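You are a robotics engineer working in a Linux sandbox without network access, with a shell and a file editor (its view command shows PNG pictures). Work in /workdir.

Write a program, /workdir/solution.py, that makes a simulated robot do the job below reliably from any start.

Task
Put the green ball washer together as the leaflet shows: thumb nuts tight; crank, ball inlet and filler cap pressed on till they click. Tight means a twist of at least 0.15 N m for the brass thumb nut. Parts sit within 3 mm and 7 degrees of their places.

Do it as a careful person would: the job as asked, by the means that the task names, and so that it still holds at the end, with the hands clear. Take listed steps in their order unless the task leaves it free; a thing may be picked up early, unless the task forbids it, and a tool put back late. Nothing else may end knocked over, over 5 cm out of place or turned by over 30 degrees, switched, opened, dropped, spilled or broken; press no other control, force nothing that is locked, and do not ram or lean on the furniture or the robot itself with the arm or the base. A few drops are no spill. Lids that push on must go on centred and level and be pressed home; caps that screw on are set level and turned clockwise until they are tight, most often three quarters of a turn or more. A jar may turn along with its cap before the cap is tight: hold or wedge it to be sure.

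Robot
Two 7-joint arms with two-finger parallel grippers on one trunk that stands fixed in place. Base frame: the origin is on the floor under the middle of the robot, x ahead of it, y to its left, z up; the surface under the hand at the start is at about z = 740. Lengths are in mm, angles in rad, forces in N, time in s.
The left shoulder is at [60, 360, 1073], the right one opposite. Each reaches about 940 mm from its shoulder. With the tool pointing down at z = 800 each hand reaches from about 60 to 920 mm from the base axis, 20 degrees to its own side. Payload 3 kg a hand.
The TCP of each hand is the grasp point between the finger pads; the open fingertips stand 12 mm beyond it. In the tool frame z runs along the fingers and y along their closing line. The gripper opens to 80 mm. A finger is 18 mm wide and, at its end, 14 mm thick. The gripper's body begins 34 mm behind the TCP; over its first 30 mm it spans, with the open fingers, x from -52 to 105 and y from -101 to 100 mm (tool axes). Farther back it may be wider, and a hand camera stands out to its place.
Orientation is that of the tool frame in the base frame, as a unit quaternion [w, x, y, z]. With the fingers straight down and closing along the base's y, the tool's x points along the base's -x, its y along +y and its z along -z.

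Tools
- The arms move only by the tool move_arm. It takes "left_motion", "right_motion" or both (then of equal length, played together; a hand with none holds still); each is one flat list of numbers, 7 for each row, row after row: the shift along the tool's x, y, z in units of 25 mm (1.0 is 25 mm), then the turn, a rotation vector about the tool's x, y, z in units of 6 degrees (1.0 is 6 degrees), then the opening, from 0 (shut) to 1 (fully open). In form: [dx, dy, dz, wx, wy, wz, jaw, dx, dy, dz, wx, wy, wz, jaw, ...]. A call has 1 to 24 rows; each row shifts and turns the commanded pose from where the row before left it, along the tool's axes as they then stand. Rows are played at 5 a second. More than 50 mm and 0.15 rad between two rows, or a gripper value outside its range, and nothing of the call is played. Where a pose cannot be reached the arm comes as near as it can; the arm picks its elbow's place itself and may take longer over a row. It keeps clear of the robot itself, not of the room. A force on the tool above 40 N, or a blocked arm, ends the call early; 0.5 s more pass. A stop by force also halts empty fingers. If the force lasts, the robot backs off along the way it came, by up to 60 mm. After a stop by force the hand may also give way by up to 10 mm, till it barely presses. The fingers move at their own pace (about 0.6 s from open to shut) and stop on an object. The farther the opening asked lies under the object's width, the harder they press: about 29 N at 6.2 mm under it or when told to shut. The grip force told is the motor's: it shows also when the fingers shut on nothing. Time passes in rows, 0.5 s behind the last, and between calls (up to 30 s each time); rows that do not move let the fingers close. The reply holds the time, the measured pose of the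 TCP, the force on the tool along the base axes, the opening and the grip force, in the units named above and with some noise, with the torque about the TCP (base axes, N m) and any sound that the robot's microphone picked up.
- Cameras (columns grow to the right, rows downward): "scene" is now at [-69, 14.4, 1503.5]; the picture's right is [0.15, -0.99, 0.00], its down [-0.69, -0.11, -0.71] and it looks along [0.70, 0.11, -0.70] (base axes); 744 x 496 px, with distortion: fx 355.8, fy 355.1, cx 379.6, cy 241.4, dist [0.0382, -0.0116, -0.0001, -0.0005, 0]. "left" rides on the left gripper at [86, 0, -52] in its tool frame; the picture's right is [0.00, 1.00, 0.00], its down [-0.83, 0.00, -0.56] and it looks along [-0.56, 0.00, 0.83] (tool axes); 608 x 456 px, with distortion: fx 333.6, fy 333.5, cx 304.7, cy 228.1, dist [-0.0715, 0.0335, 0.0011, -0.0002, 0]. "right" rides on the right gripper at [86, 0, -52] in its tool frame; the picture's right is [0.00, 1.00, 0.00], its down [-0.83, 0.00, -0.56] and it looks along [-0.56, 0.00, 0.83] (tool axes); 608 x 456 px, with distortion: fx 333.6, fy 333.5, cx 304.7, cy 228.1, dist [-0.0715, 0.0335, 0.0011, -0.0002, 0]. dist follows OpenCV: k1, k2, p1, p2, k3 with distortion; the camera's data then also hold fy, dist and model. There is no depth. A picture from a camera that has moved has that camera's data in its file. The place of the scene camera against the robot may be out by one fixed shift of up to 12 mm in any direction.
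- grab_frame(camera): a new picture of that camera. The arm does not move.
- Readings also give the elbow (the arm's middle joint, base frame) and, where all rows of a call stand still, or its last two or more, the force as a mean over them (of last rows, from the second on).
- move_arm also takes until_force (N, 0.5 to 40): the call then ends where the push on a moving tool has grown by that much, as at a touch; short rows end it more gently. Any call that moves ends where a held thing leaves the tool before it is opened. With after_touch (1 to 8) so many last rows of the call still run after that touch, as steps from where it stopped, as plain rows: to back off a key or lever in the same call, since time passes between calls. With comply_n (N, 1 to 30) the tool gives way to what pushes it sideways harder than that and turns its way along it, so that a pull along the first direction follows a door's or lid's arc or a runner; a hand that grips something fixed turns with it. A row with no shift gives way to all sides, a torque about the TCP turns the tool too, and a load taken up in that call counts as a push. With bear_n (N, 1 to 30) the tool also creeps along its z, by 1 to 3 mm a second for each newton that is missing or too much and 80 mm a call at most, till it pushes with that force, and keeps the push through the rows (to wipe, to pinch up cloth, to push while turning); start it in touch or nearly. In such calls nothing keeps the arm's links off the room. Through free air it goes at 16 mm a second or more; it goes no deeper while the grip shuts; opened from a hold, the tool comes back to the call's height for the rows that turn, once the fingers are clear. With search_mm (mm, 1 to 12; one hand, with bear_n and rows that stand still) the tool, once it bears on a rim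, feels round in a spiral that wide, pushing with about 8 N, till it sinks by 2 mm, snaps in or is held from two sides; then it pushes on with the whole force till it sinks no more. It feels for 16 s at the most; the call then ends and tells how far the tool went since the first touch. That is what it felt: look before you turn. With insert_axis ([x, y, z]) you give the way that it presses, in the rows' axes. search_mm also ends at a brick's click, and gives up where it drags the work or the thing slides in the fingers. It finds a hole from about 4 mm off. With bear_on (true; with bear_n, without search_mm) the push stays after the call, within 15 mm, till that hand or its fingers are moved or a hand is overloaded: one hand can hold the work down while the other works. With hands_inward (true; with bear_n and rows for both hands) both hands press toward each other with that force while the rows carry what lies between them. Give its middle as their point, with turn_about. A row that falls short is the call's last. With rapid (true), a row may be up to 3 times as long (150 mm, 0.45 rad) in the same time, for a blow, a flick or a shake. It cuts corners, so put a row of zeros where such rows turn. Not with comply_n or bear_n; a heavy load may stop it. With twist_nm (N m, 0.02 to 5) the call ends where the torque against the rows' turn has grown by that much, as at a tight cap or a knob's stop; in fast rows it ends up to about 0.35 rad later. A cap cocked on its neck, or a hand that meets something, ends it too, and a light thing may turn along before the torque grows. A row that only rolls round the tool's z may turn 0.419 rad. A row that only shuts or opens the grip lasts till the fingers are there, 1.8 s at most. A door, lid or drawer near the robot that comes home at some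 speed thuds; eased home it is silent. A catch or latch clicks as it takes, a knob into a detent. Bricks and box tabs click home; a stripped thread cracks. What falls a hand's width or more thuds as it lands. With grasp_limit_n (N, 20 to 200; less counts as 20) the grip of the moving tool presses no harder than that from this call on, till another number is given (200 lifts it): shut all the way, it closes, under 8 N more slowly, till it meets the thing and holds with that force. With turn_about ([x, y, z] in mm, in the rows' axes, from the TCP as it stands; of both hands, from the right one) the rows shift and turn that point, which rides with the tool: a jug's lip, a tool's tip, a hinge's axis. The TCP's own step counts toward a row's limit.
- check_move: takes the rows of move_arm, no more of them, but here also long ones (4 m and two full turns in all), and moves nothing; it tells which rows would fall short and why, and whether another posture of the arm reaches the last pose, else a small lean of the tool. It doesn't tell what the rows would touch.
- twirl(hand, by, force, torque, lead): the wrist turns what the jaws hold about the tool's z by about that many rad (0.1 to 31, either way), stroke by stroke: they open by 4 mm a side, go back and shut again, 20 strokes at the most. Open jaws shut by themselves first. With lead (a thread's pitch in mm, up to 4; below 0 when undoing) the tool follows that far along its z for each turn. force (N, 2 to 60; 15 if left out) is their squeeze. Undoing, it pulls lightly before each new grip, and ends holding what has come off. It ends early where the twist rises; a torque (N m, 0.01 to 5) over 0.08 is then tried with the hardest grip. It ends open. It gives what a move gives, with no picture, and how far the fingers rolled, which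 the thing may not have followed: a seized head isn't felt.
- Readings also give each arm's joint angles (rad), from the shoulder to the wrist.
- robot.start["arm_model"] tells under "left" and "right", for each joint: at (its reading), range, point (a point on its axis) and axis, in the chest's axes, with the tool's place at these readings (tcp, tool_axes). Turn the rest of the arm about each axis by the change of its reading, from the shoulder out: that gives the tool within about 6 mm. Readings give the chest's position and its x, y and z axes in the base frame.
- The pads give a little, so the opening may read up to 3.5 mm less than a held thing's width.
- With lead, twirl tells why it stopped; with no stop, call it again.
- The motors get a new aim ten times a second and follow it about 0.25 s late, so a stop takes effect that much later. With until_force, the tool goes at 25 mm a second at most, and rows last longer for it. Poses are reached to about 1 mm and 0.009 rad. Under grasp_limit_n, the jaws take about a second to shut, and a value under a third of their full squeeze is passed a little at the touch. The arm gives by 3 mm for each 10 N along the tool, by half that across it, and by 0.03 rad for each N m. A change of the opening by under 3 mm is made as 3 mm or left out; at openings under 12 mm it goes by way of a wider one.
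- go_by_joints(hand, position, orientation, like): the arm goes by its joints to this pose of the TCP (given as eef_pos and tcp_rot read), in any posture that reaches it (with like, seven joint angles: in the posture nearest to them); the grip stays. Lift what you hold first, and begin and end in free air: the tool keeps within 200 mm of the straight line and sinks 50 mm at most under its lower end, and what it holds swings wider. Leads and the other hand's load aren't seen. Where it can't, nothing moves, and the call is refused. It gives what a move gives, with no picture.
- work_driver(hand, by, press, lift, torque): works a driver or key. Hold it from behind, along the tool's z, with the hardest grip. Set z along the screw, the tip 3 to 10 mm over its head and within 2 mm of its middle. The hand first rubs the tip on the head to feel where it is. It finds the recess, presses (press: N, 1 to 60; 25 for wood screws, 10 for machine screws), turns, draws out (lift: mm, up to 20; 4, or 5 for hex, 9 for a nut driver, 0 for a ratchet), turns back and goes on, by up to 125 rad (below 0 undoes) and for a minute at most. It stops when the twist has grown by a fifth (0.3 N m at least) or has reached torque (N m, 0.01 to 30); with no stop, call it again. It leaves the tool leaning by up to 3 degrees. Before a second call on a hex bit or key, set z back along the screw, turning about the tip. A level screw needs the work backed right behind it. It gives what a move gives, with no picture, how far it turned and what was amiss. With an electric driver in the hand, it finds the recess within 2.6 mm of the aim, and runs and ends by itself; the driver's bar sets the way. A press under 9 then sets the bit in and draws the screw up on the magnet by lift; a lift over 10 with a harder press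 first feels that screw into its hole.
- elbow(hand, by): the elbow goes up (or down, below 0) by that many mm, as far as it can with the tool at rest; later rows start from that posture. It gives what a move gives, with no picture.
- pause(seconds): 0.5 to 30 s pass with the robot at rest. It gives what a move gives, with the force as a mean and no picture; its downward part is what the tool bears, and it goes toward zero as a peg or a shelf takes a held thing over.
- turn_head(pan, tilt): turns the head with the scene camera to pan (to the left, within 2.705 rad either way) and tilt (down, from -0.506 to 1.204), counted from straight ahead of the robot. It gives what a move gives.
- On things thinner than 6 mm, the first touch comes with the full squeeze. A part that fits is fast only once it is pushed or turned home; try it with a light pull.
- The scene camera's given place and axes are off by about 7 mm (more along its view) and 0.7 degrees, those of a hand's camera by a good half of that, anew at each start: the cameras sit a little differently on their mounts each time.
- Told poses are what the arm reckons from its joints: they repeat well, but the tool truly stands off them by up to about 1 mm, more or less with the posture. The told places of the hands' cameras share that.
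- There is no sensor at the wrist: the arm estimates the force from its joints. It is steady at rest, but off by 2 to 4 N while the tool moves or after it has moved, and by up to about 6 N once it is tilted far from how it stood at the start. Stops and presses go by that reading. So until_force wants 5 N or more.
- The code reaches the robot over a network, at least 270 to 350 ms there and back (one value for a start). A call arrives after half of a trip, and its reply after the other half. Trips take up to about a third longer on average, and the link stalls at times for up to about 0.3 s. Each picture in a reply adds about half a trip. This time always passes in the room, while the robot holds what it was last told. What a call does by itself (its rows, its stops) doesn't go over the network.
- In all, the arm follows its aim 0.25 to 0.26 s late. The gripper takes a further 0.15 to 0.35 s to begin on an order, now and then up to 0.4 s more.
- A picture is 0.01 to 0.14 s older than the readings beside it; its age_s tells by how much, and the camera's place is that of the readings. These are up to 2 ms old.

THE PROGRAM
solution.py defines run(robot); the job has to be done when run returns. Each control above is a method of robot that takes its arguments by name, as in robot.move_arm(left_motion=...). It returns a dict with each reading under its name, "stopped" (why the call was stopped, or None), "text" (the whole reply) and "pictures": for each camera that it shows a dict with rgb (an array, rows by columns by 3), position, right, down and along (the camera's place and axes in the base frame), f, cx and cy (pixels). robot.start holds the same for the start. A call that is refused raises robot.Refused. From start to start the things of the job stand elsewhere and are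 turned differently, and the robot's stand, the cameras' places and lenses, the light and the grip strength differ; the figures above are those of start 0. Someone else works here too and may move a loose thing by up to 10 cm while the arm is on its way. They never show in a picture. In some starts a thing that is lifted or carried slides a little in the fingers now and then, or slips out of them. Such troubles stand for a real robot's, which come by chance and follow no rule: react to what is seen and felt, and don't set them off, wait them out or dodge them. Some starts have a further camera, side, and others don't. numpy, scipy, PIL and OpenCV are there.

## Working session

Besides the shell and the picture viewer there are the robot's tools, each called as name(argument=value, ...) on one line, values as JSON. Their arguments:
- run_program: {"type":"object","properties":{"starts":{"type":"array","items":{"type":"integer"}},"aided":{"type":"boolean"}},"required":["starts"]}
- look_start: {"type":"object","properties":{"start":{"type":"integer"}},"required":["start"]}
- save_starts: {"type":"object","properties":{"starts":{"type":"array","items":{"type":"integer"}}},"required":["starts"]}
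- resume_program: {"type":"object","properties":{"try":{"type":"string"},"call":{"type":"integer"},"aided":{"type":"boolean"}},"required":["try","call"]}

Start 0 reads:
t: 0.0
left_eef_pos: [553.6, 343.2, 1109.6]
left_tcp_rot: [0.0, 0.0, 1.0, 0.0]
left_wrist_force: [0.0, 0.0, 0.0]
left_moment: [0.0, 0.0, 0.0]
left_opening: 80.1
left_finger_force: 0.0
left_joint angles: [0.079, -0.188, -0.042, 2.182, -0.009, 1.148, 0.04]
left_elbow: [82.0, 362.1, 1399.0]
right_eef_pos: [628.4, -160.8, 1032.2]
right_tcp_rot: [0.0, 0.0, 1.0, 0.0]
right_wrist_force: [0.0, 0.0, 0.0]
right_moment: [0.0, 0.0, 0.0]
right_opening: 80.1
right_finger_force: 0.1
right_joint angles: [0.246, 0.199, 0.096, 1.915, -0.021, 1.03, 0.353]
right_elbow: [197.1, -318.0, 1367.0]
chest position: [0.2, -0.1, 1073.0]
chest axes: [[1.0, 0.0, 0.0], [0.0, 1.0, 0.0], [0.0, 0.0, 1.0]]
head pan, tilt: [0.15, 0.778]
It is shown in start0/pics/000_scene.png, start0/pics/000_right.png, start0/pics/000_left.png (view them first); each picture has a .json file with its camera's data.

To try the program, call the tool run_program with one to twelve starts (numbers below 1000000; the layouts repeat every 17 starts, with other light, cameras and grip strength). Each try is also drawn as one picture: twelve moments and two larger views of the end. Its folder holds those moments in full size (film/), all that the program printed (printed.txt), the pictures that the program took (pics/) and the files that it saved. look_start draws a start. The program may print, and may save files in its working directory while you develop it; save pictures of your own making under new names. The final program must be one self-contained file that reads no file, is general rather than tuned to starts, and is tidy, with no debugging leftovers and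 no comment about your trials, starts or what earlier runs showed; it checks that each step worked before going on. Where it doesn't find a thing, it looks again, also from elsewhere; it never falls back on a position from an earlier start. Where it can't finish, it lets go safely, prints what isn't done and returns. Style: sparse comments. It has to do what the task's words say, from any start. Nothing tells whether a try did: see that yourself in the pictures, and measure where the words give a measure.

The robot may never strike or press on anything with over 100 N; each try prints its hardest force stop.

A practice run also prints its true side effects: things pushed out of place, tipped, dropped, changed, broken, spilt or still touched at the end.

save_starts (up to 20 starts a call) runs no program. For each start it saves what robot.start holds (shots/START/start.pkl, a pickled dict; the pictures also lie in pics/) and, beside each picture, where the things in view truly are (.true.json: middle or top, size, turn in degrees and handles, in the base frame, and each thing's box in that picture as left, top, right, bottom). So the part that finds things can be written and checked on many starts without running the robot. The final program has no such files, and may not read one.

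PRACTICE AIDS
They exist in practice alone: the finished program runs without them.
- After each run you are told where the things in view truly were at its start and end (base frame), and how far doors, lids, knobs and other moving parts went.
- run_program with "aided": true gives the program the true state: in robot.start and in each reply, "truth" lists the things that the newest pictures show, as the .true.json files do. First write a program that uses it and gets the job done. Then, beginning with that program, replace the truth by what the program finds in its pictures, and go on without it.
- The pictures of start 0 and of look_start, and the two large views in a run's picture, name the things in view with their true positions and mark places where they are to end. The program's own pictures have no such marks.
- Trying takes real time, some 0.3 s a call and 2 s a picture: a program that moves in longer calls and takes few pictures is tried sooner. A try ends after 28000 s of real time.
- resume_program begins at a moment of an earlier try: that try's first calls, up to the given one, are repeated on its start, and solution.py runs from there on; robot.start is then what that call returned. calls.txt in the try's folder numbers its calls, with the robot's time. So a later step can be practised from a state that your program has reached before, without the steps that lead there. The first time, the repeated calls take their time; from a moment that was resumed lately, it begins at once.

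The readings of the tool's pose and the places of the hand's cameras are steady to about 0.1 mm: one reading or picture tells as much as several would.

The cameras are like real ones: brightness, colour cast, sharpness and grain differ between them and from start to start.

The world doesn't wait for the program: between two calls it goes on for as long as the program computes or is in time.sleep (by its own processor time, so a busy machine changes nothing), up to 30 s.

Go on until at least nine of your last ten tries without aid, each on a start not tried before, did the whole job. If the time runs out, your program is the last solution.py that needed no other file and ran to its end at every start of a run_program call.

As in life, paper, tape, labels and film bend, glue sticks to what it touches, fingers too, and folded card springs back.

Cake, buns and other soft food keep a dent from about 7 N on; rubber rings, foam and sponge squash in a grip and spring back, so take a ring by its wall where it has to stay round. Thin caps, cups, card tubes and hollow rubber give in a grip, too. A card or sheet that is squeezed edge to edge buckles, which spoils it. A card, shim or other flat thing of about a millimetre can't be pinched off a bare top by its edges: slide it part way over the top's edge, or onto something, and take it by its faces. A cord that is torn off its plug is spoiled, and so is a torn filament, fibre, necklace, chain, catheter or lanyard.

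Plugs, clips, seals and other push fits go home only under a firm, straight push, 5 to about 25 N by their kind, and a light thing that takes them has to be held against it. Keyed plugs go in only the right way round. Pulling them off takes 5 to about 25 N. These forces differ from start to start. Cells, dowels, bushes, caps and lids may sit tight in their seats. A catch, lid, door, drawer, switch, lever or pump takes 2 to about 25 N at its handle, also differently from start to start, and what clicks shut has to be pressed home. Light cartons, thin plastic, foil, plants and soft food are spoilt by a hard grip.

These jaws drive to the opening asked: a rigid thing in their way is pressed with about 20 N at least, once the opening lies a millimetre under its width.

```bash
cd /workdir; ls -laR . | head -50; cat start0/pics/*.json; nproc; free -g; python3 -c "import cv2, scipy, numpy, sys; print(cv2.__version__, scipy.__version__, numpy.__version__, sys.version)"
```

```text
.:
total 16
drwxr-xr-x  4 agent agent 4096 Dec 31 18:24 .
drwxr-xr-x 22 root  root  4096 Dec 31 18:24 ..
drwxr-xr-x  2 agent agent 4096 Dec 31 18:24 pics
drwxr-xr-x  3 agent agent 4096 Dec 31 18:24 start0

./pics:
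total 8
drwxr-xr-x 2 agent agent 4096 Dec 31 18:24 .
drwxr-xr-x 4 agent agent 4096 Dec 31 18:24 ..

./start0:
total 12
drwxr-xr-x 3 agent agent 4096 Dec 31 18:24 .
drwxr-xr-x 4 agent agent 4096 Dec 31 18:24 ..
drwxr-xr-x 2 agent agent 4096 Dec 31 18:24 pics

./start0/pics:
total 1188
drwxr-xr-x 2 agent agent   4096 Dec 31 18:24 .
drwxr-xr-x 3 agent agent   4096 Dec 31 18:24 ..
-rw-r--r-- 1 agent agent    272 Jan  1  1970 000_left.json
-rw-r--r-- 1 agent agent 376505 Jan  1  1970 000_left.png
-rw-r--r-- 1 agent agent    268 Jan  1  1970 000_right.json
-rw-r--r-- 1 agent agent 344468 Jan  1  1970 000_right.png
-rw-r--r-- 1 agent agent    274 Jan  1  1970 000_scene.json
-rw-r--r-- 1 agent agent 470495 Jan  1  1970 000_scene.png
{"position": [466.3, 342.6, 1161.2], "right": [0.0004, 1.0, 0.0006], "down": [0.8275, -0.0007, 0.5615], "along": [0.5615, 0.0003, -0.8275], "f": 333.6, "cx": 304.7, "cy": 228.1, "fy": 333.5, "dist": [-0.0715, 0.0335, 0.0011, -0.0002, 0], "model": "radial", "age_s": 0.038}{"position": [542.2, -160.9, 1083.9], "right": [-0.0001, 1.0, 0.0], "down": [0.8277, -0.0, 0.5613], "along": [0.5613, 0.0001, -0.8277], "f": 333.6, "cx": 304.7, "cy": 228.1, "fy": 333.5, "dist": [-0.0715, 0.0335, 0.0011, -0.0002, 0], "model": "radial", "age_s": 0.036}{"position": [-69.0, 14.4, 1503.5], "right": [0.1502, -0.9887, 0.0], "down": [-0.6937, -0.1054, -0.7125], "along": [0.7045, 0.107, -0.7016], "f": 355.8, "cx": 379.6, "cy": 241.4, "fy": 355.1, "dist": [0.0382, -0.0116, -0.0001, -0.0005, 0], "model": "radial", "age_s": 0.045}2
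               total        used        free      shared  buff/cache   available
Mem:               3           0           3           0           0           3
Swap:              0           0           0
4.12.0 1.16.1 2.3.5 3.13.15 (main, Aug  5 2026, 12:25:43) [GCC 15.3.0]
```

View /workdir/start0/pics/000_scene.png

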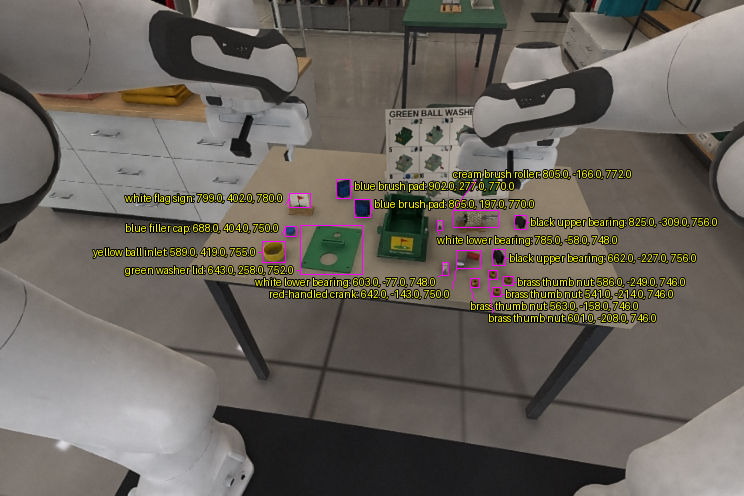

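View /workdir/start0/pics/000_right.png

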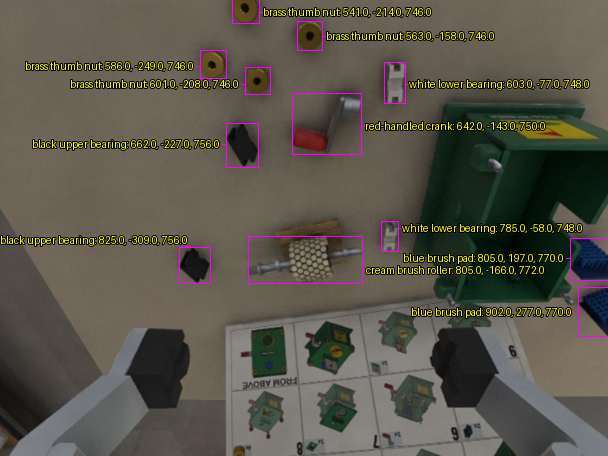

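View /workdir/start0/pics/000_left.png

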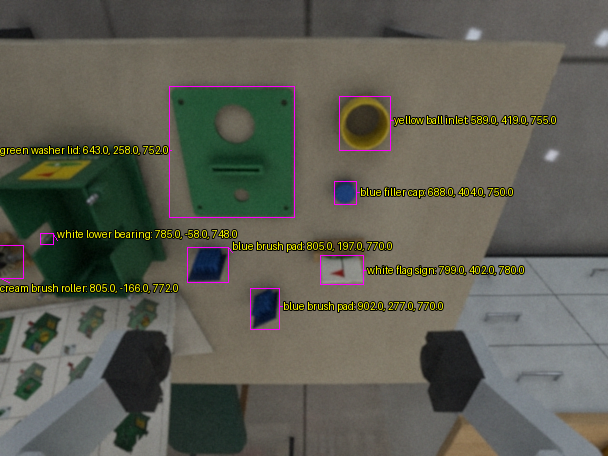

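save_starts(starts=[0,1,2,3,4,5,6,7,8,9,10,11,12,13,14,15,16])

```text
shots/0: start.pkl, pics/000_scene.true.json, pics/000_right.true.json, pics/000_left.true.json
shots/1: start.pkl, pics/000_scene.true.json, pics/000_right.true.json, pics/000_left.true.json
shots/2: start.pkl, pics/000_scene.true.json, pics/000_right.true.json, pics/000_left.true.json
shots/3: start.pkl, pics/000_scene.true.json, pics/000_right.true.json, pics/000_left.true.json
shots/4: start.pkl, pics/000_scene.true.json, pics/000_right.true.json, pics/000_left.true.json
shots/5: start.pkl, pics/000_scene.true.json, pics/000_right.true.json, pics/000_left.true.json
shots/6: start.pkl, pics/000_scene.true.json, pics/000_right.true.json, pics/000_left.true.json
shots/7: start.pkl, pics/000_scene.true.json, pics/000_right.true.json, pics/000_left.true.json
shots/8: start.pkl, pics/000_scene.true.json, pics/000_right.true.json, pics/000_left.true.json
shots/9: start.pkl, pics/000_scene.true.json, pics/000_right.true.json, pics/000_left.true.json
shots/10: start.pkl, pics/000_scene.true.json, pics/000_right.true.json, pics/000_left.true.json
shots/11: start.pkl, pics/000_scene.true.json, pics/000_right.true.json, pics/000_left.true.json
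shots/12: start.pkl, pics/000_scene.true.json, pics/000_right.true.json, pics/000_left.true.json
shots/13: start.pkl, pics/000_scene.true.json, pics/000_right.true.json, pics/000_left.true.json
shots/14: start.pkl, pics/000_scene.true.json, pics/000_right.true.json, pics/000_left.true.json
shots/15: start.pkl, pics/000_scene.true.json, pics/000_right.true.json, pics/000_left.true.json
shots/16: start.pkl, pics/000_scene.true.json, pics/000_right.true.json, pics/000_left.true.json
```

look_start(start=1)

```text
t: 0.0
left_eef_pos: [583.9, 320.6, 1033.1]
left_tcp_rot: [0.0, 0.0, 1.0, 0.0]
left_wrist_force: [0.0, 0.0, 0.0]
left_moment: [0.0, 0.0, 0.0]
left_opening: 80.0
left_finger_force: 0.0
left_joint angles: [0.063, -0.026, 0.012, 2.203, 0.002, 0.965, 0.073]
left_elbow: [134.1, 353.8, 1391.1]
right_eef_pos: [619.1, -161.7, 1106.4]
right_tcp_rot: [0.0, 0.0, 1.0, 0.0]
right_wrist_force: [0.0, 0.0, 0.0]
right_moment: [0.0, 0.0, 0.0]
right_opening: 80.0
right_finger_force: 0.0
right_joint angles: [0.255, 0.113, 0.091, 1.834, -0.01, 1.194, 0.349]
right_elbow: [172.2, -323.0, 1377.8]
chest position: [-0.1, 0.1, 1073.0]
chest axes: [[1.0, -0.0002, 0.0], [0.0002, 1.0, 0.0], [0.0, 0.0, 1.0]]
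head pan, tilt: [0.024, 0.768]
pictures: runs/002_start1/pics/000_scene.png, runs/002_start1/pics/000_right.png, runs/002_start1/pics/000_left.png
```

```bash
cd /workdir; ls -R shots/0 runs; cat shots/0/pics/000_scene.true.json | python3 -m json.tool --compact; python3 -c "
import pickle
s=pickle.load(open('shots/0/start.pkl','rb'))
for k,v in s.items():
    if k=='pictures':
        for c,p in v.items(): print(c,{a:(b if a!='rgb' else b.shape) for a,b in p.items()})
    else: print(k,v)
"; ls shots/*/pics/*side*.png
```

```text
runs:
002_start1

runs/002_start1:
pics

runs/002_start1/pics:
000_left.json
000_left.png
000_right.json
000_right.png
000_scene.json
000_scene.png

shots/0:
pics
start.pkl

shots/0/pics:
000_left.json
000_left.png
000_left.true.json
000_right.json
000_right.png
000_right.true.json
000_scene.json
000_scene.png
000_scene.true.json
{"time_s":0.0,"things":[{"name":"blue brush pad","centre":[805.0,197.0,770.0],"size":[50.0,18.0,60.0],"yaw":-88.0,"tilt":0,"foot_top_z":[740.0,800.0],"box":[354,199,370,217]},{"name":"white lower bearing","centre":[603.0,-77.0,748.0],"size":[14.0,34.0,16.0],"yaw":-86.0,"tilt":0,"foot_top_z":[740.0,756.0],"box":[442,262,448,275]},{"name":"black upper bearing","centre":[662.0,-227.0,756.0],"size":[14.0,34.0,31.0],"yaw":-66.0,"tilt":0,"foot_top_z":[740.0,771.0],"box":[492,249,505,265]},{"name":"blue brush pad","centre":[902.0,277.0,770.0],"size":[50.0,18.0,60.0],"yaw":-55.0,"tilt":0,"foot_top_z":[740.0,800.0],"box":[336,179,350,198]},{"name":"white lower bearing","centre":[785.0,-58.0,748.0],"size":[14.0,34.0,16.0],"yaw":-89.0,"tilt":0,"foot_top_z":[740.0,756.0],"box":[437,220,442,230]},{"name":"black upper bearing","centre":[825.0,-309.0,756.0],"size":[14.0,34.0,31.0],"yaw":-58.0,"tilt":0,"foot_top_z":[740.0,771.0],"box":[514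,215,526,229]},{"name":"cream brush roller","centre":[805.0,-166.0,772.0],"size":[52.0,52.0,143.0],"yaw":13.0,"tilt":90,"foot_top_z":[743.0,801.0],"box":[453,210,498,227]},{"name":"green washer lid","centre":[643.0,258.0,752.0],"size":[148.0,182.0,25.0],"yaw":-91.0,"tilt":0,"foot_top_z":[740.0,765.0],"box":[300,225,362,274]},{"name":"white flag sign","centre":[799.0,402.0,780.0],"size":[60.0,4.0,70.0],"yaw":-87.0,"tilt":0,"foot_top_z":[745.0,815.0],"box":[289,193,310,207]},{"name":"red-handled crank","centre":[642.0,-143.0,750.0],"size":[62.0,20.0,55.0],"yaw":-14.0,"tilt":90,"foot_top_z":[740.0,760.0],"box":[456,250,480,268]},{"name":"brass thumb nut","centre":[541.0,-214.0,746.0],"size":[22.0,22.0,12.0],"yaw":-89.0,"tilt":0,"foot_top_z":[740.0,752.0],"box":[492,287,501,296]},{"name":"brass thumb nut","centre":[586.0,-249.0,746.0],"size":[22.0,22.0,12.0],"yaw":-84.0,"tilt":0,"foot_top_z":[740.0,752.0],"box":[503,276,513,285]},{"name":"brass thumb nut","centre":[563.0,-158.0,746.0],"size":[22.0,22.0,12.0],"yaw":-107.0,"tilt":0,"foot_top_z":[740.0,752.0],"box":[470,278,479,287]},{"name":"brass thumb nut","centre":[601.0,-208.0,746.0],"size":[22.0,22.0,12.0],"yaw":-95.0,"tilt":0,"foot_top_z":[740.0,752.0],"box":[488,270,497,279]},{"name":"yellow ball inlet","centre":[589.0,419.0,755.0],"size":[58.0,58.0,31.0],"yaw":-69.0,"tilt":0,"foot_top_z":[740.0,771.0],"box":[262,241,285,262]},{"name":"blue filler cap","centre":[688.0,404.0,750.0],"size":[30.0,30.0,20.0],"yaw":-56.0,"tilt":0,"foot_top_z":[740.0,760.0],"box":[285,226,296,236]}]}
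stopped None
text t: 0.0
left_eef_pos: [553.6, 343.2, 1109.6]
left_tcp_rot: [0.0, 0.0, 1.0, 0.0]
left_wrist_force: [0.0, 0.0, 0.0]
left_moment: [0.0, 0.0, 0.0]
left_opening: 80.1
left_finger_force: 0.0
left_joint angles: [0.079, -0.188, -0.042, 2.182, -0.009, 1.148, 0.04]
left_elbow: [82.0, 362.1, 1399.0]
right_eef_pos: [628.4, -160.8, 1032.2]
right_tcp_rot: [0.0, 0.0, 1.0, 0.0]
right_wrist_force: [0.0, 0.0, 0.0]
right_moment: [0.0, 0.0, 0.0]
right_opening: 80.1
right_finger_force: 0.1
right_joint angles: [0.246, 0.199, 0.096, 1.915, -0.021, 1.03, 0.353]
right_elbow: [197.1, -318.0, 1367.0]
chest position: [0.2, -0.1, 1073.0]
chest axes: [[1.0, 0.0, 0.0], [0.0, 1.0, 0.0], [0.0, 0.0, 1.0]]
head pan, tilt: [0.15, 0.778]
t 0.0
left_eef_pos [553.6, 343.2, 1109.6]
left_tcp_rot [0.0, 0.0, 1.0, 0.0]
left_wrist_force [0.0, 0.0, 0.0]
left_moment [0.0, 0.0, 0.0]
left_opening 80.1
left_finger_force 0.0
left_joint angles [0.079, -0.188, -0.042, 2.182, -0.009, 1.148, 0.04]
left_elbow [82.0, 362.1, 1399.0]
right_eef_pos [628.4, -160.8, 1032.2]
right_tcp_rot [0.0, 0.0, 1.0, 0.0]
right_wrist_force [0.0, 0.0, 0.0]
right_moment [0.0, 0.0, 0.0]
right_opening 80.1
right_finger_force 0.1
right_joint angles [0.246, 0.199, 0.096, 1.915, -0.021, 1.03, 0.353]
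right_elbow [197.1, -318.0, 1367.0]
chest position [0.2, -0.1, 1073.0]
chest axes [[1.0, 0.0, 0.0], [0.0, 1.0, 0.0], [0.0, 0.0, 1.0]]
head pan, tilt [0.15, 0.778]
scene {'position': array([ -69. ,   14.4, 1503.5]), 'right': array([ 0.1502, -0.9887,  0.    ]), 'down': array([-0.6937, -0.1054, -0.7125]), 'along': array([ 0.7045,  0.107 , -0.7016]), 'f': 355.8, 'cx': 379.6, 'cy': 241.4, 'fy': 355.1, 'dist': array([ 0.0382, -0.0116, -0.0001, -0.0005,  0.    ]), 'model': 'radial', 'age_s': 0.045, 'rgb': (496, 744, 3)}
right {'position': array([ 542.2, -160.9, 1083.9]), 'right': array([-1.e-04,  1.e+00,  0.e+00]), 'down': array([ 0.8277, -0.    ,  0.5613]), 'along': array([ 5.613e-01,  1.000e-04, -8.277e-01]), 'f': 333.6, 'cx': 304.7, 'cy': 228.1, 'fy': 333.5, 'dist': array([-0.0715,  0.0335,  0.0011, -0.0002,  0.    ]), 'model': 'radial', 'age_s': 0.036, 'rgb': (456, 608, 3)}
left {'position': array([ 466.3,  342.6, 1161.2]), 'right': array([4.e-04, 1.e+00, 6.e-04]), 'down': array([ 8.275e-01, -7.000e-04,  5.615e-01]), 'along': array([ 5.615e-01,  3.000e-04, -8.275e-01]), 'f': 333.6, 'cx': 304.7, 'cy': 228.1, 'fy': 333.5, 'dist': array([-0.0715,  0.0335,  0.0011, -0.0002,  0.    ]), 'model': 'radial', 'age_s': 0.038, 'rgb': (456, 608, 3)}
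arm_model {'left': {'at': [0.07837, -0.18815, -0.04171, 2.18184, -0.0089, 1.14825, 0.04032], 'range': [[-2.86234, 2.86234], [-1.72788, 1.72788], [-2.86234, 2.86234], [0.10472, 3.03687], [-2.86234, 2.86234], [-0.57596, 3.12414], [-3.64774, 2.07694]], 'point': [[60.0, 360.0, 0.0], [60.0, 360.0, 0.0], [1.1, 364.6, 310.4], [82.1, 361.7, 325.8], [465.8, 346.7, 243.4], [465.8, 346.7, 243.4], [553.7, 343.2, 136.4]], 'axis': [[0.0, 0.0, -1.0], [0.0783, 0.9969, 0.0], [0.1865, -0.0146, -0.9823], [0.0374, 0.9993, -0.0078], [-0.9111, 0.0373, 0.4105], [0.0411, 0.9992, 0.0004], [0.0005, -0.0004, 1.0]], 'slides': [False, False, False, False, False, False, False], 'tcp': [553.6, 343.2, 36.4], 'tool_axes': [[-1.0, 0.0007, 0.0005], [0.0007, 1.0, 0.0004], [-0.0005, 0.0004, -1.0]]}, 'right': {'at': [0.24609, 0.19844, 0.09634, 1.91498, -0.02164, 1.02974, 0.35186], 'range': [[-2.86234, 2.86234], [-1.72788, 1.72788], [-2.86234, 2.86234], [0.10472, 3.03687], [-2.86234, 2.86234], [-0.57596, 3.12414], [-3.64774, 2.07694]], 'point': [[60.0, -360.0, 0.0], [60.0, -360.0, 0.0], [120.4, -344.8, 309.8], [196.6, -317.5, 293.6], [546.0, -191.1, 166.3], [546.0, -191.1, 166.3], [628.5, -160.8, 59.2]], 'axis': [[0.0, 0.0, 1.0], [-0.2437, 0.9699, 0.0], [0.1913, 0.0481, 0.9804], [-0.3339, 0.9424, 0.019], [0.8043, 0.2954, -0.5156], [-0.3445, 0.9388, 0.0004], [-0.0008, 0.0001, -1.0]], 'slides': [False, False, False, False, False, False, False], 'tcp': [628.4, -160.8, -40.8], 'tool_axes': [[-1.0, 0.0002, 0.0008], [0.0002, 1.0, 0.0001], [-0.0008, 0.0001, -1.0]]}}ls: cannot access 'shots/*/pics/*side*.png': No such file or directory
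```

View /workdir/runs/002_start1/pics/000_scene.png

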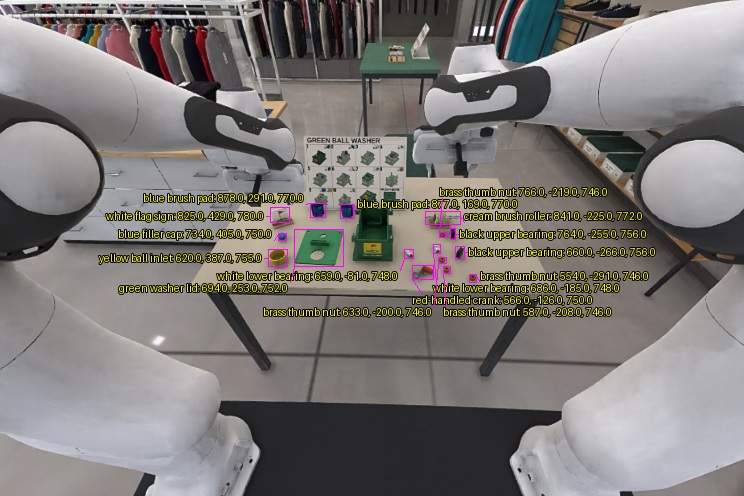

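```bash
cd /workdir; mkdir -p dev v; cat > dev/mont.py <<'E'
import cv2, numpy as np, sys
def mont(ims, cols, out):
    h=max(i.shape[0] for i in ims); w=max(i.shape[1] for i in ims)
    rows=(len(ims)+cols-1)//cols
    M=np.zeros((rows*h,cols*w,3),np.uint8)
    for k,i in enumerate(ims):
        M[(k//cols)*h:(k//cols)*h+i.shape[0],(k%cols)*w:(k%cols)*w+i.shape[1]]=i
    cv2.imwrite(out,M)
E
python3 -c "
import sys; sys.path.insert(0,'dev')
from mont import *
ims=[]
for s in range(17):
    i=cv2.imread(f'shots/{s}/pics/000_scene.png')[90:340,170:600].copy()
    cv2.putText(i,str(s),(5,20),0,0.7,(0,255,255),2); ims.append(i)
mont(ims,4,'v/all_scene.png')
"
python3 - <<'E'
import json,collections,numpy as np
d=collections.defaultdict(list)
for s in range(17):
    T={}
    for c in ['scene','left','right']:
        for t in json.load(open(f'/workdir/shots/{s}/pics/000_{c}.true.json'))['things']:
            T[(t['name'],tuple(t['centre']))]=t
    print(s,len(T))
    for t in T.values(): d[t['name']].append(t['centre']+[t['yaw'],t['tilt']]+t['size'])
np.set_printoptions(suppress=True,linewidth=150)
for k,v in d.items():
    v=np.array(v); print(k,len(v),'\n ',v.min(0),'\n ',v.max(0))
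E
```

```text
0 16
1 16
2 16
3 16
4 16
5 16
6 16
7 16
8 16
9 16
10 16
11 16
12 16
13 16
14 16
15 16
16 16
blue brush pad 34 
  [ 775.  169.  770. -125.    0.   50.   18.   60.] 
  [902. 435. 770. -55.   0.  50.  18.  60.]
white lower bearing 34 
  [ 581. -208.  748. -125.    0.   14.   34.   16.] 
  [857.  45. 748. -56.   0.  14.  34.  16.]
black upper bearing 34 
  [ 592. -336.  756. -126.    0.   14.   34.   31.] 
  [ 825. -115.  756.  -58.    0.   14.   34.   31.]
cream brush roller 17 
  [ 789. -245.  772.  -35.   90.   52.   52.  143.] 
  [880. -30. 772.  24.  90.  52.  52. 143.]
green washer lid 17 
  [624. 215. 752. -94.   0. 148. 182.  25.] 
  [698. 342. 752. -81.   0. 148. 182.  25.]
white flag sign 17 
  [ 766.  258.  780. -121.    0.   60.    4.   70.] 
  [916. 516. 780. -59.   0.  60.   4.  70.]
red-handled crank 17 
  [ 566. -143.  750.  -31.   90.   62.   20.   55.] 
  [642.  19. 750.  26.  90.  62.  20.  55.]
brass thumb nut 68 
  [ 528. -330.  746. -128.    0.   22.   22.   12.] 
  [783.  -7. 746. -53.   0.  22.  22.  12.]
yellow ball inlet 17 
  [ 558.  347.  755. -112.    0.   58.   58.   31.] 
  [721. 514. 755. -51.   0.  58.  58.  31.]
blue filler cap 17 
  [ 587.  326.  750. -123.    0.   30.   30.   20.] 
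  [809. 477. 750. -56.   0.  30.  30.  20.]
```

View /workdir/v/all_scene.png

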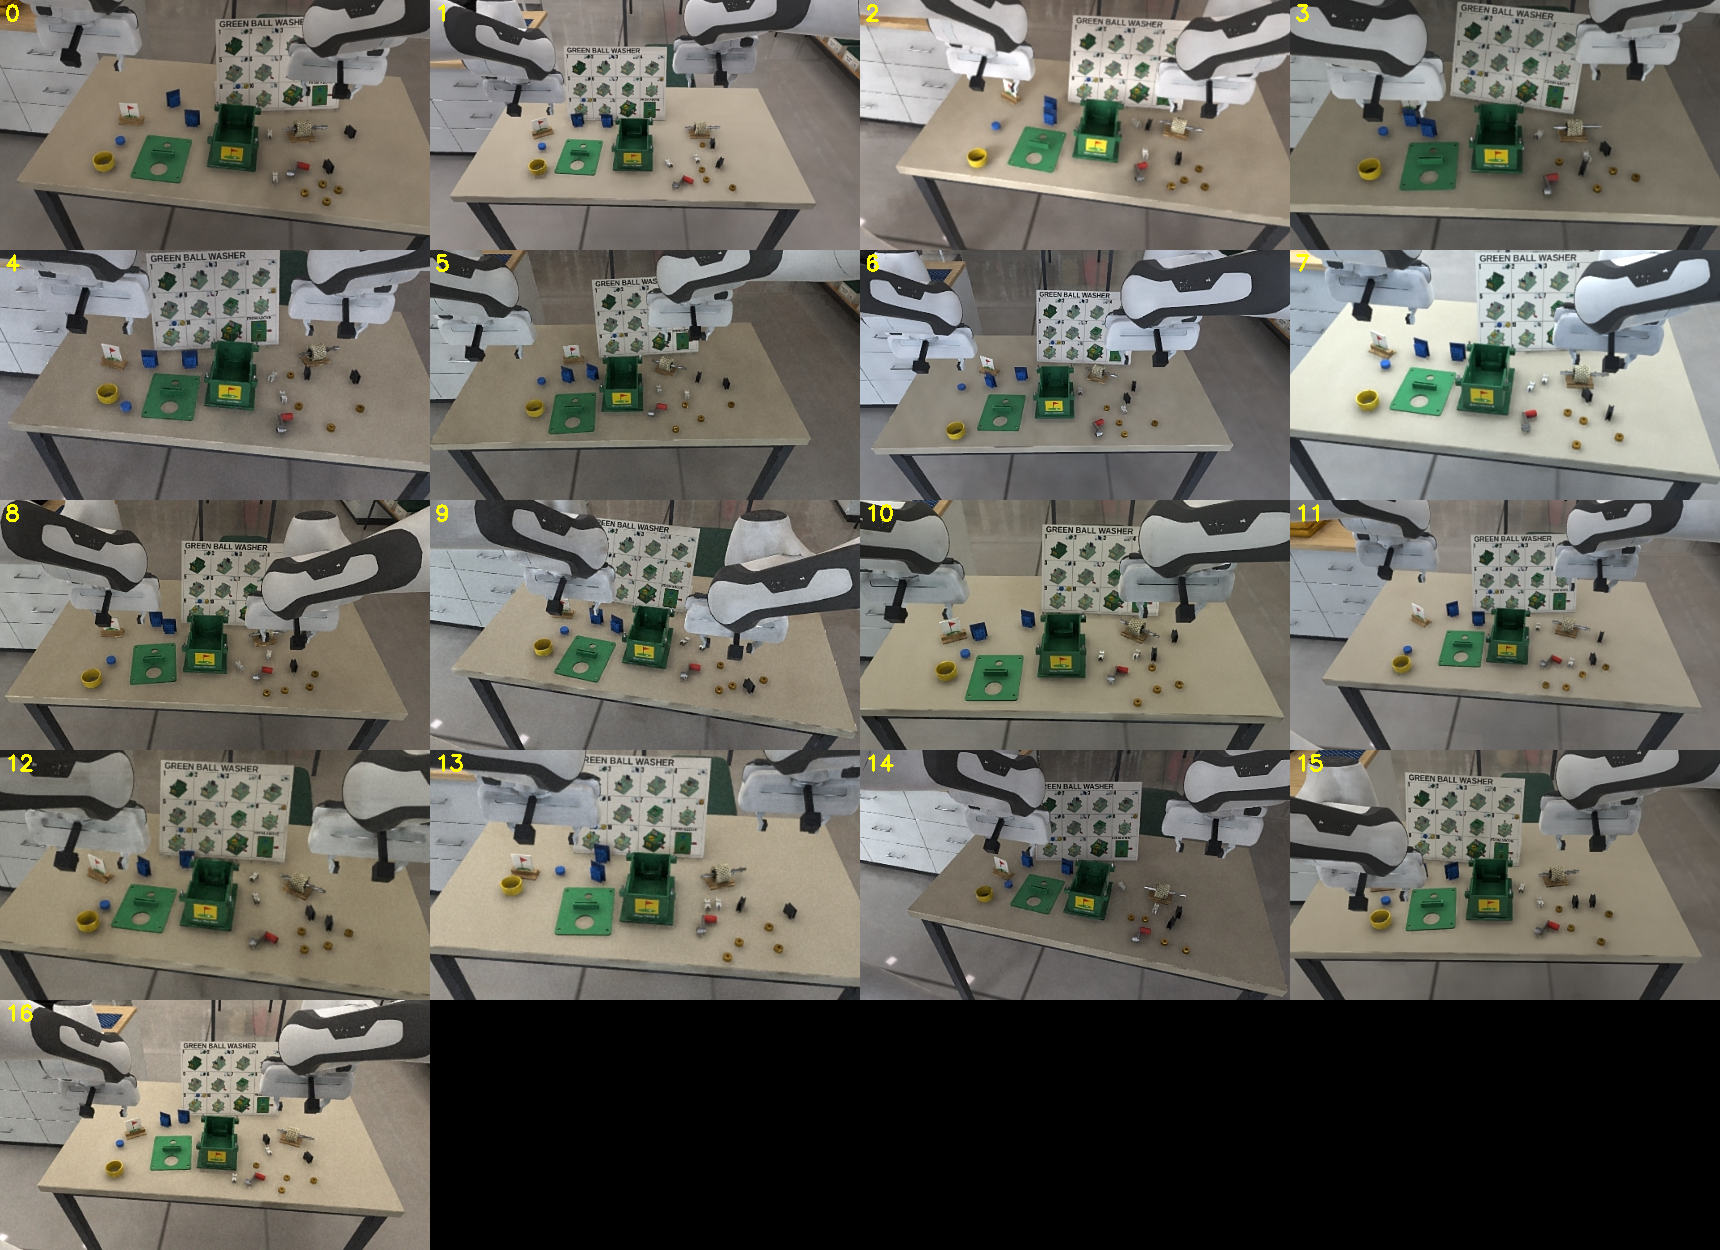

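```bash
cd /workdir; cat > dev/base.py <<'E'
import numpy as np, cv2, json, pickle
from scipy.spatial.transform import Rotation as Rot

def Rz(a): return Rot.from_euler('z',a).as_matrix()
def Ry(a): return Rot.from_euler('y',a).as_matrix()
def Rx(a): return Rot.from_euler('x',a).as_matrix()
DOWN=np.diag([-1.,1.,-1.])
def q2R(q): return Rot.from_quat([q[1],q[2],q[3],q[0]]).as_matrix()
def R2q(R):
    q=Rot.from_matrix(R).as_quat(); return [q[3],q[0],q[1],q[2]]
class Cam:
    def __init__(s,p):
        s.rgb=p.get('rgb'); s.pos=np.array(p['position'],float)
        s.R=np.array([p['right'],p['down'],p['along']],float).T
        u,_,vt=np.linalg.svd(s.R); s.R=u@vt
        s.K=np.array([[p['f'],0,p['cx']],[0,p.get('fy',p['f']),p['cy']],[0,0,1.]])
        s.dist=np.array(p.get('dist',[0]*5),float)
    def proj(s,P):
        P=np.asarray(P,float); sh=P.shape[:-1]
        q=(P.reshape(-1,3)-s.pos)@s.R
        x=q[:,0]/q[:,2]; y=q[:,1]/q[:,2]; r2=x*x+y*y; k1,k2,p1,p2,k3=s.dist
        g=1+k1*r2+k2*r2*r2+k3*r2**3
        xd=x*g+2*p1*x*y+p2*(r2+2*x*x); yd=y*g+p1*(r2+2*y*y)+2*p2*x*y
        return np.stack([s.K[0,0]*xd+s.K[0,2],s.K[1,1]*yd+s.K[1,2]],-1).reshape(*sh,2)
    def ray(s,uv):
        uv=np.asarray(uv,float); n=cv2.undistortPoints(uv.reshape(-1,1,2),s.K,s.dist).reshape(-1,2)
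        d=np.c_[n,np.ones(len(n))]@s.R.T
        return (d/np.linalg.norm(d,axis=1,keepdims=True)).reshape(*uv.shape[:-1],3)
    def onz(s,uv,z):
        d=s.ray(uv); return s.pos+d*((z-s.pos[2])/d[...,2:3])
def load(path):
    p=json.load(open(path+'.json')); p['rgb']=cv2.imread(path+'.png')[...,::-1].copy(); return Cam(p)
def tri(cams,uvs):
    A=np.zeros((3,3)); b=np.zeros(3)
    for c,uv in zip(cams,uvs):
        d=c.ray(np.array(uv,float)); M=np.eye(3)-np.outer(d,d); A+=M; b+=M@c.pos
    return np.linalg.solve(A,b)
E
python3 - <<'E'
import sys; sys.path.insert(0,'dev')
from base import *
np.set_printoptions(suppress=True,precision=1)
c=load('shots/1/pics/000_scene')
print(c.onz([[307,211],[405,211]],740))
for uv in [[305,136],[406,136]]:
    for z in (900,950,1000): print(c.onz(uv,z))
print(c.onz([[353,261],[392,261]],740))
c=load('shots/0/pics/000_right')
print(c.onz([[225,325],[510,302]],740))
E
python3 -c "
import cv2
i=cv2.imread('shots/0/pics/000_right.png'); cv2.imwrite('v/a.png',cv2.resize(i[::-1,::-1],None,fx=2,fy=2,interpolation=cv2.INTER_CUBIC))"
```

```text
[[906.  342.  740. ]
 [916.8 -84.7 740. ]]
[1298.   403.5  900. ]
[1185.1  370.3  950. ]
[1072.1  337.1 1000. ]
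[1313.   -95.1  900. ]
[1198.8  -87.   950. ]
[1084.6  -78.9 1000. ]
[[618.4 115.3 740. ]
 [621.7 -25.8 740. ]]
[[ 959.  -285.8  740. ]
 [ 910.   149.2  740. ]]
```

View /workdir/v/a.png

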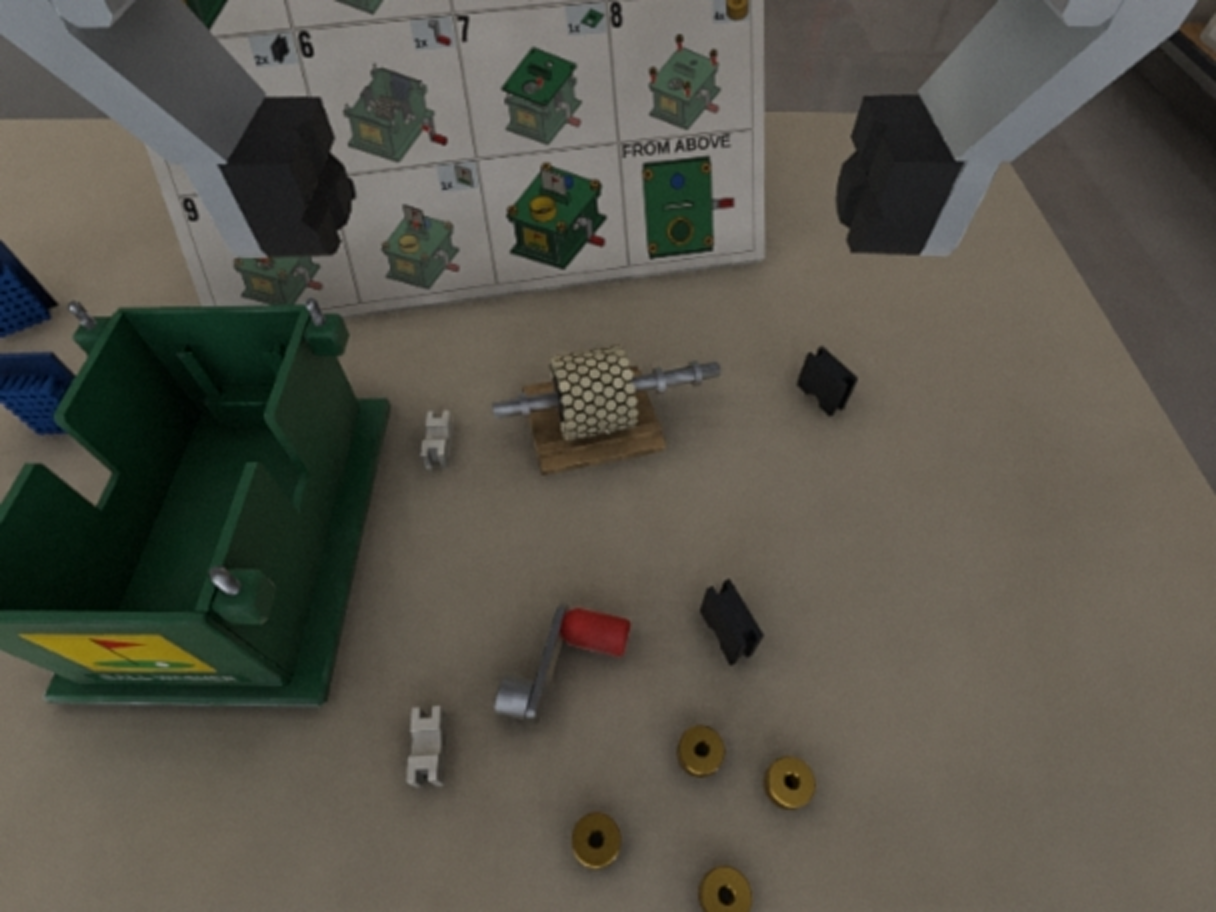

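```bash
cd /workdir; cat > dev/motion.py <<'E'
class Arm:
    def __init__(s,robot,name):
        s.r=robot; s.n=name; s.last=robot.start
        s.p=np.array(robot.start[name+'_eef_pos'],float); s.R=q2R(robot.start[name+'_tcp_rot']); s.jaw=robot.start[name+'_opening']/80
        s.jaw=min(1,s.jaw)
    def rows(s,p,R,step=45,turn=0.14,jaw=None):
        p=np.array(p,float); rv=Rot.from_matrix(s.R.T@R).as_rotvec()
        n=max(1,int(np.ceil(max(np.linalg.norm(p-s.p)/step,np.linalg.norm(rv)/turn))))
        out=[]; Rc=s.R; d=(p-s.p)/n; dR=Rot.from_rotvec(rv/n).as_matrix()
        if jaw is not None: s.jaw=jaw
        for i in range(n):
            out.append(list(Rc.T@d/25)+list(rv/n/np.radians(6))+[s.jaw]); Rc=Rc@dR
        s.p=p; s.R=R
        return out
    def go(s,p,R=None,step=45,turn=0.14,jaw=None,**kw):
        rows=s.rows(p,s.R if R is None else R,step,turn,jaw)
        for i in range(0,len(rows),24):
            o=s.r.move_arm(**{s.n+'_motion':[float(x) for r in rows[i:i+24] for x in r]},**kw)
        s.last=o
        e=np.array(o[s.n+'_eef_pos'])-s.p; er=Rot.from_matrix(q2R(o[s.n+'_tcp_rot'])@s.R.T).as_rotvec()
        print(s.n,'t',o['t'],'to',np.round(s.p,1),'err',np.round(e,1),np.round(er,3),'F',o[s.n+'_wrist_force'],'open',o[s.n+'_opening'],o['stopped'],list(o['pictures']),o[s.n+'_joint angles'])
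        return o
    def look(s,target,dist,R):
        camR=R@np.array([[0,1,0],[-.8275,0,-.5615],[-.5615,0,.8275]]).T
        c=np.array(target,float)-camR[:,2]*dist
        return s.go(c-R@np.array([86,0,-52.]),R)
E
cat > dev/ex1.py <<'E'
def run(robot):
    R=Arm(robot,'right'); L=Arm(robot,'left')
    o=L.go([500,420,1110]); print(o['text']); print([k for k in o])
    T=Ry(-0.5)@DOWN
    R.go([650,-100,1100],T)
    o=robot.grab_frame(camera='right'); print(o['text']); print([k for k in o])
    o=R.go([780,-70,1060],T)
    print(o['text'])
    print(robot.check_move(right_motion=[0,0,2,0,0,0,1])['text'])
E
cat dev/base.py dev/motion.py dev/ex1.py > solution.py
```

```text
(no output)
```

run_program(starts=[0], aided=true)

```text
start 0: the program ran to its end; ended at 6 s after 5 calls; force stops 0; side effects: none; picture: runs/003_start0/film.png
truly, at the start (base frame, mm): blue brush pad middle [805.0, 197.0, 770.0], turned -88.0 degrees; white lower bearing middle [603.0, -77.0, 748.0], turned -86.0 degrees; black upper bearing middle [662.0, -227.0, 756.0], turned -66.0 degrees; blue brush pad middle [902.0, 277.0, 770.0], turned -55.0 degrees; white lower bearing middle [785.0, -58.0, 748.0], turned -89.0 degrees; black upper bearing middle [825.0, -309.0, 756.0], turned -58.0 degrees; cream brush roller middle [805.0, -166.0, 772.0], turned 13.0 degrees; green washer lid middle [643.0, 258.0, 752.0], turned -91.0 degrees; white flag sign middle [799.0, 402.0, 780.0], turned -87.0 degrees; red-handled crank middle [642.0, -143.0, 750.0], turned -14.0 degrees; brass thumb nut middle [541.0, -214.0, 746.0], turned -89.0 degrees; brass thumb nut middle [586.0, -249.0, 746.0], turned -84.0 degrees; brass thumb nut middle [563.0, -158.0, 746.0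], turned -107.0 degrees; brass thumb nut middle [601.0, -208.0, 746.0], turned -95.0 degrees; yellow ball inlet middle [589.0, 419.0, 755.0], turned -69.0 degrees; blue filler cap middle [688.0, 404.0, 750.0], turned -56.0 degrees
truly, at the end (base frame, mm): blue brush pad middle [805.0, 197.0, 770.0], turned -88.0 degrees; white lower bearing middle [603.0, -77.0, 748.0], turned -86.0 degrees; black upper bearing middle [662.0, -227.0, 756.0], turned -66.0 degrees; blue brush pad middle [902.0, 277.0, 770.0], turned -55.0 degrees; white lower bearing middle [785.0, -58.0, 748.0], turned -89.0 degrees; black upper bearing middle [825.0, -309.0, 756.0], turned -58.0 degrees; cream brush roller middle [805.0, -166.0, 772.0], turned 13.0 degrees; green washer lid middle [643.0, 258.0, 752.0], turned -91.0 degrees; white flag sign middle [799.0, 402.0, 780.0], turned -87.0 degrees; red-handled crank middle [642.0, -143.0, 750.0], turned -14.0 degrees; brass thumb nut middle [541.0, -214.0, 746.0], turned -89.0 degrees; brass thumb nut middle [586.0, -249.0, 746.0], turned -84.0 degrees; brass thumb nut middle [563.0, -158.0, 746.0], turned -107.0 degrees; brass thumb nut middle [601.0, -208.0, 746.0], turned -95.0 degrees; yellow ball inlet middle [589.0, 419.0, 755.0], turned -69.0 degrees; blue filler cap middle [688.0, 404.0, 750.0], turned -56.0 degrees
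047, 1.15, -0.098]
t: 1.4
left_eef_pos: [500.0, 420.1, 1109.9]
left_tcp_rot: [0.001, 0.001, 1.0, -0.001]
left_wrist_force: [-0.6, -2.1, -0.2]
left_moment: [0.18, -0.16, 0.05]
left_opening: 80.1
left_finger_force: 0.0
left_joint angles: [0.009, -0.346, -0.131, 2.335, -0.047, 1.15, -0.098]
left_elbow: [30.2, 370.9, 1397.9]
right_eef_pos: [628.7, -160.8, 1031.9]
right_tcp_rot: [-0.001, 0.0, 1.0, 0.0]
right_wrist_force: [-0.1, -1.2, -0.1]
right_moment: [0.15, -0.12, -0.04]
right_opening: 80.1
right_finger_force: 0.2
right_joint angles: [0.246, 0.199, 0.096, 1.915, -0.021, 1.03, 0.353]
right_elbow: [197.2, -316.9, 1367.0]
left joints allow a turn about the tool's z of: [4.363, -2.269]
chest position: [0.4, -0.2, 1073.0]
chest axes: [[1.0, 0.0001, -0.0002], [-0.0001, 1.0, 0.0001], [0.0002, -0.0001, 1.0]]
head pan, tilt: [0.15, 0.778]
['stopped', 'text', 't', 'left_eef_pos', 'left_tcp_rot', 'left_wrist_force', 'left_moment', 'left_opening', 'left_finger_force', 'left_joint angles', 'left_elbow', 'right_eef_pos', 'right_tcp_rot', 'right_wrist_force', 'right_moment', 'right_opening', 'right_finger_force', 'right_joint angles', 'right_elbow', "left joints allow a turn about the tool's z of", 'chest position', 'chest axes', 'head pan, tilt', 'truth', 'pictures']
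right t 3.3 to [ 650. -100. 1100.] err [-0.3  0.2  0.3] [-0.002 -0.001 -0.   ] F [-3.9, -1.7, -0.9] open 80.1 None [] [0.346, 0.079, 0.098, 2.044, -0.393, 0.595, 0.719]
taken
['stopped', 'text', 'taken', 'truth', 'pictures']
right t 5.7 to [ 780.  -70. 1060.] err [-0.5 -0.5  0.8] [-0.004  0.003 -0.001] F [-1.0, -0.4, 1.6] open 80.1 None [] [0.337, 0.517, 0.086, 1.52, -0.375, 0.677, 0.644]
t: 5.7
left_eef_pos: [499.7, 420.1, 1110.3]
left_tcp_rot: [0.0, 0.0, 1.0, 0.0]
left_wrist_force: [-2.4, -0.9, 0.6]
left_moment: [0.0, -0.2, 0.03]
left_opening: 80.1
left_finger_force: 0.1
left_joint angles: [0.007, -0.346, -0.131, 2.334, -0.049, 1.152, -0.096]
left_elbow: [30.2, 370.9, 1397.9]
right_eef_pos: [779.5, -70.5, 1060.8]
right_tcp_rot: [0.246, 0.0, 0.969, -0.002]
right_wrist_force: [-1.0, -0.4, 1.6]
right_moment: [0.12, 0.01, 0.19]
right_opening: 80.1
right_finger_force: 0.0
right_joint angles: [0.337, 0.517, 0.086, 1.52, -0.375, 0.677, 0.644]
right_elbow: [271.9, -277.9, 1306.9]
right joints allow a turn about the tool's z of: [2.094, -4.538]
chest position: [-0.2, -0.2, 1073.0]
chest axes: [[1.0, 0.0001, 0.0004], [-0.0001, 1.0, 0.0001], [-0.0004, -0.0001, 1.0]]
head pan, tilt: [0.15, 0.778]
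every row is in reach
```

```bash
cd /workdir; ls -R runs/003_start0; cat runs/003_start0/calls.txt; cat runs/003_start0/printed.txt | head -5; cat runs/003_start0/pics/*right*.json
```

```text
runs/003_start0:
calls.txt
film
film.png
pics
printed.txt
solution.py

runs/003_start0/film:
00_0s.png
01_0s.png
02_0s.png
03_6s.png
04_6s.png
05_6s.png
06_6s.png
07_6s.png
08_6s.png
09_6s.png
10_6s.png
11_6s.png

runs/003_start0/pics:
000_left.json
000_left.png
000_right.json
000_right.png
000_scene.json
000_scene.png
003_right.json
003_right.png
1 1.4 s move_arm
2 3.3 s move_arm
3 3.8 s grab_frame
4 5.7 s move_arm
5 6.0 s check_move
left t 1.4 to [ 500.  420. 1110.] err [ 0.   0.1 -0.1] [-0.002 -0.002 -0.002] F [-0.6, -2.1, -0.2] open 80.1 None [] [0.009, -0.346, -0.131, 2.335, -0.047, 1.15, -0.098]
t: 1.4
left_eef_pos: [500.0, 420.1, 1109.9]
left_tcp_rot: [0.001, 0.001, 1.0, -0.001]
left_wrist_force: [-0.6, -2.1, -0.2]
{"position": [542.2, -160.9, 1083.9], "right": [-0.0001, 1.0, 0.0], "down": [0.8277, -0.0, 0.5613], "along": [0.5613, 0.0001, -0.8277], "f": 333.6, "cx": 304.7, "cy": 228.1, "fy": 333.5, "dist": [-0.0715, 0.0335, 0.0011, -0.0002, 0], "model": "radial", "age_s": 0.036}{"position": [549.2, -100.2, 1103.6], "right": [0.001, 1.0, -0.0017], "down": [0.457, 0.001, 0.8895], "along": [0.8895, -0.0016, -0.457], "f": 333.6, "cx": 304.7, "cy": 228.1, "fy": 333.5, "dist": [-0.0715, 0.0335, 0.0011, -0.0002, 0], "model": "radial", "age_s": 0.02}
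```

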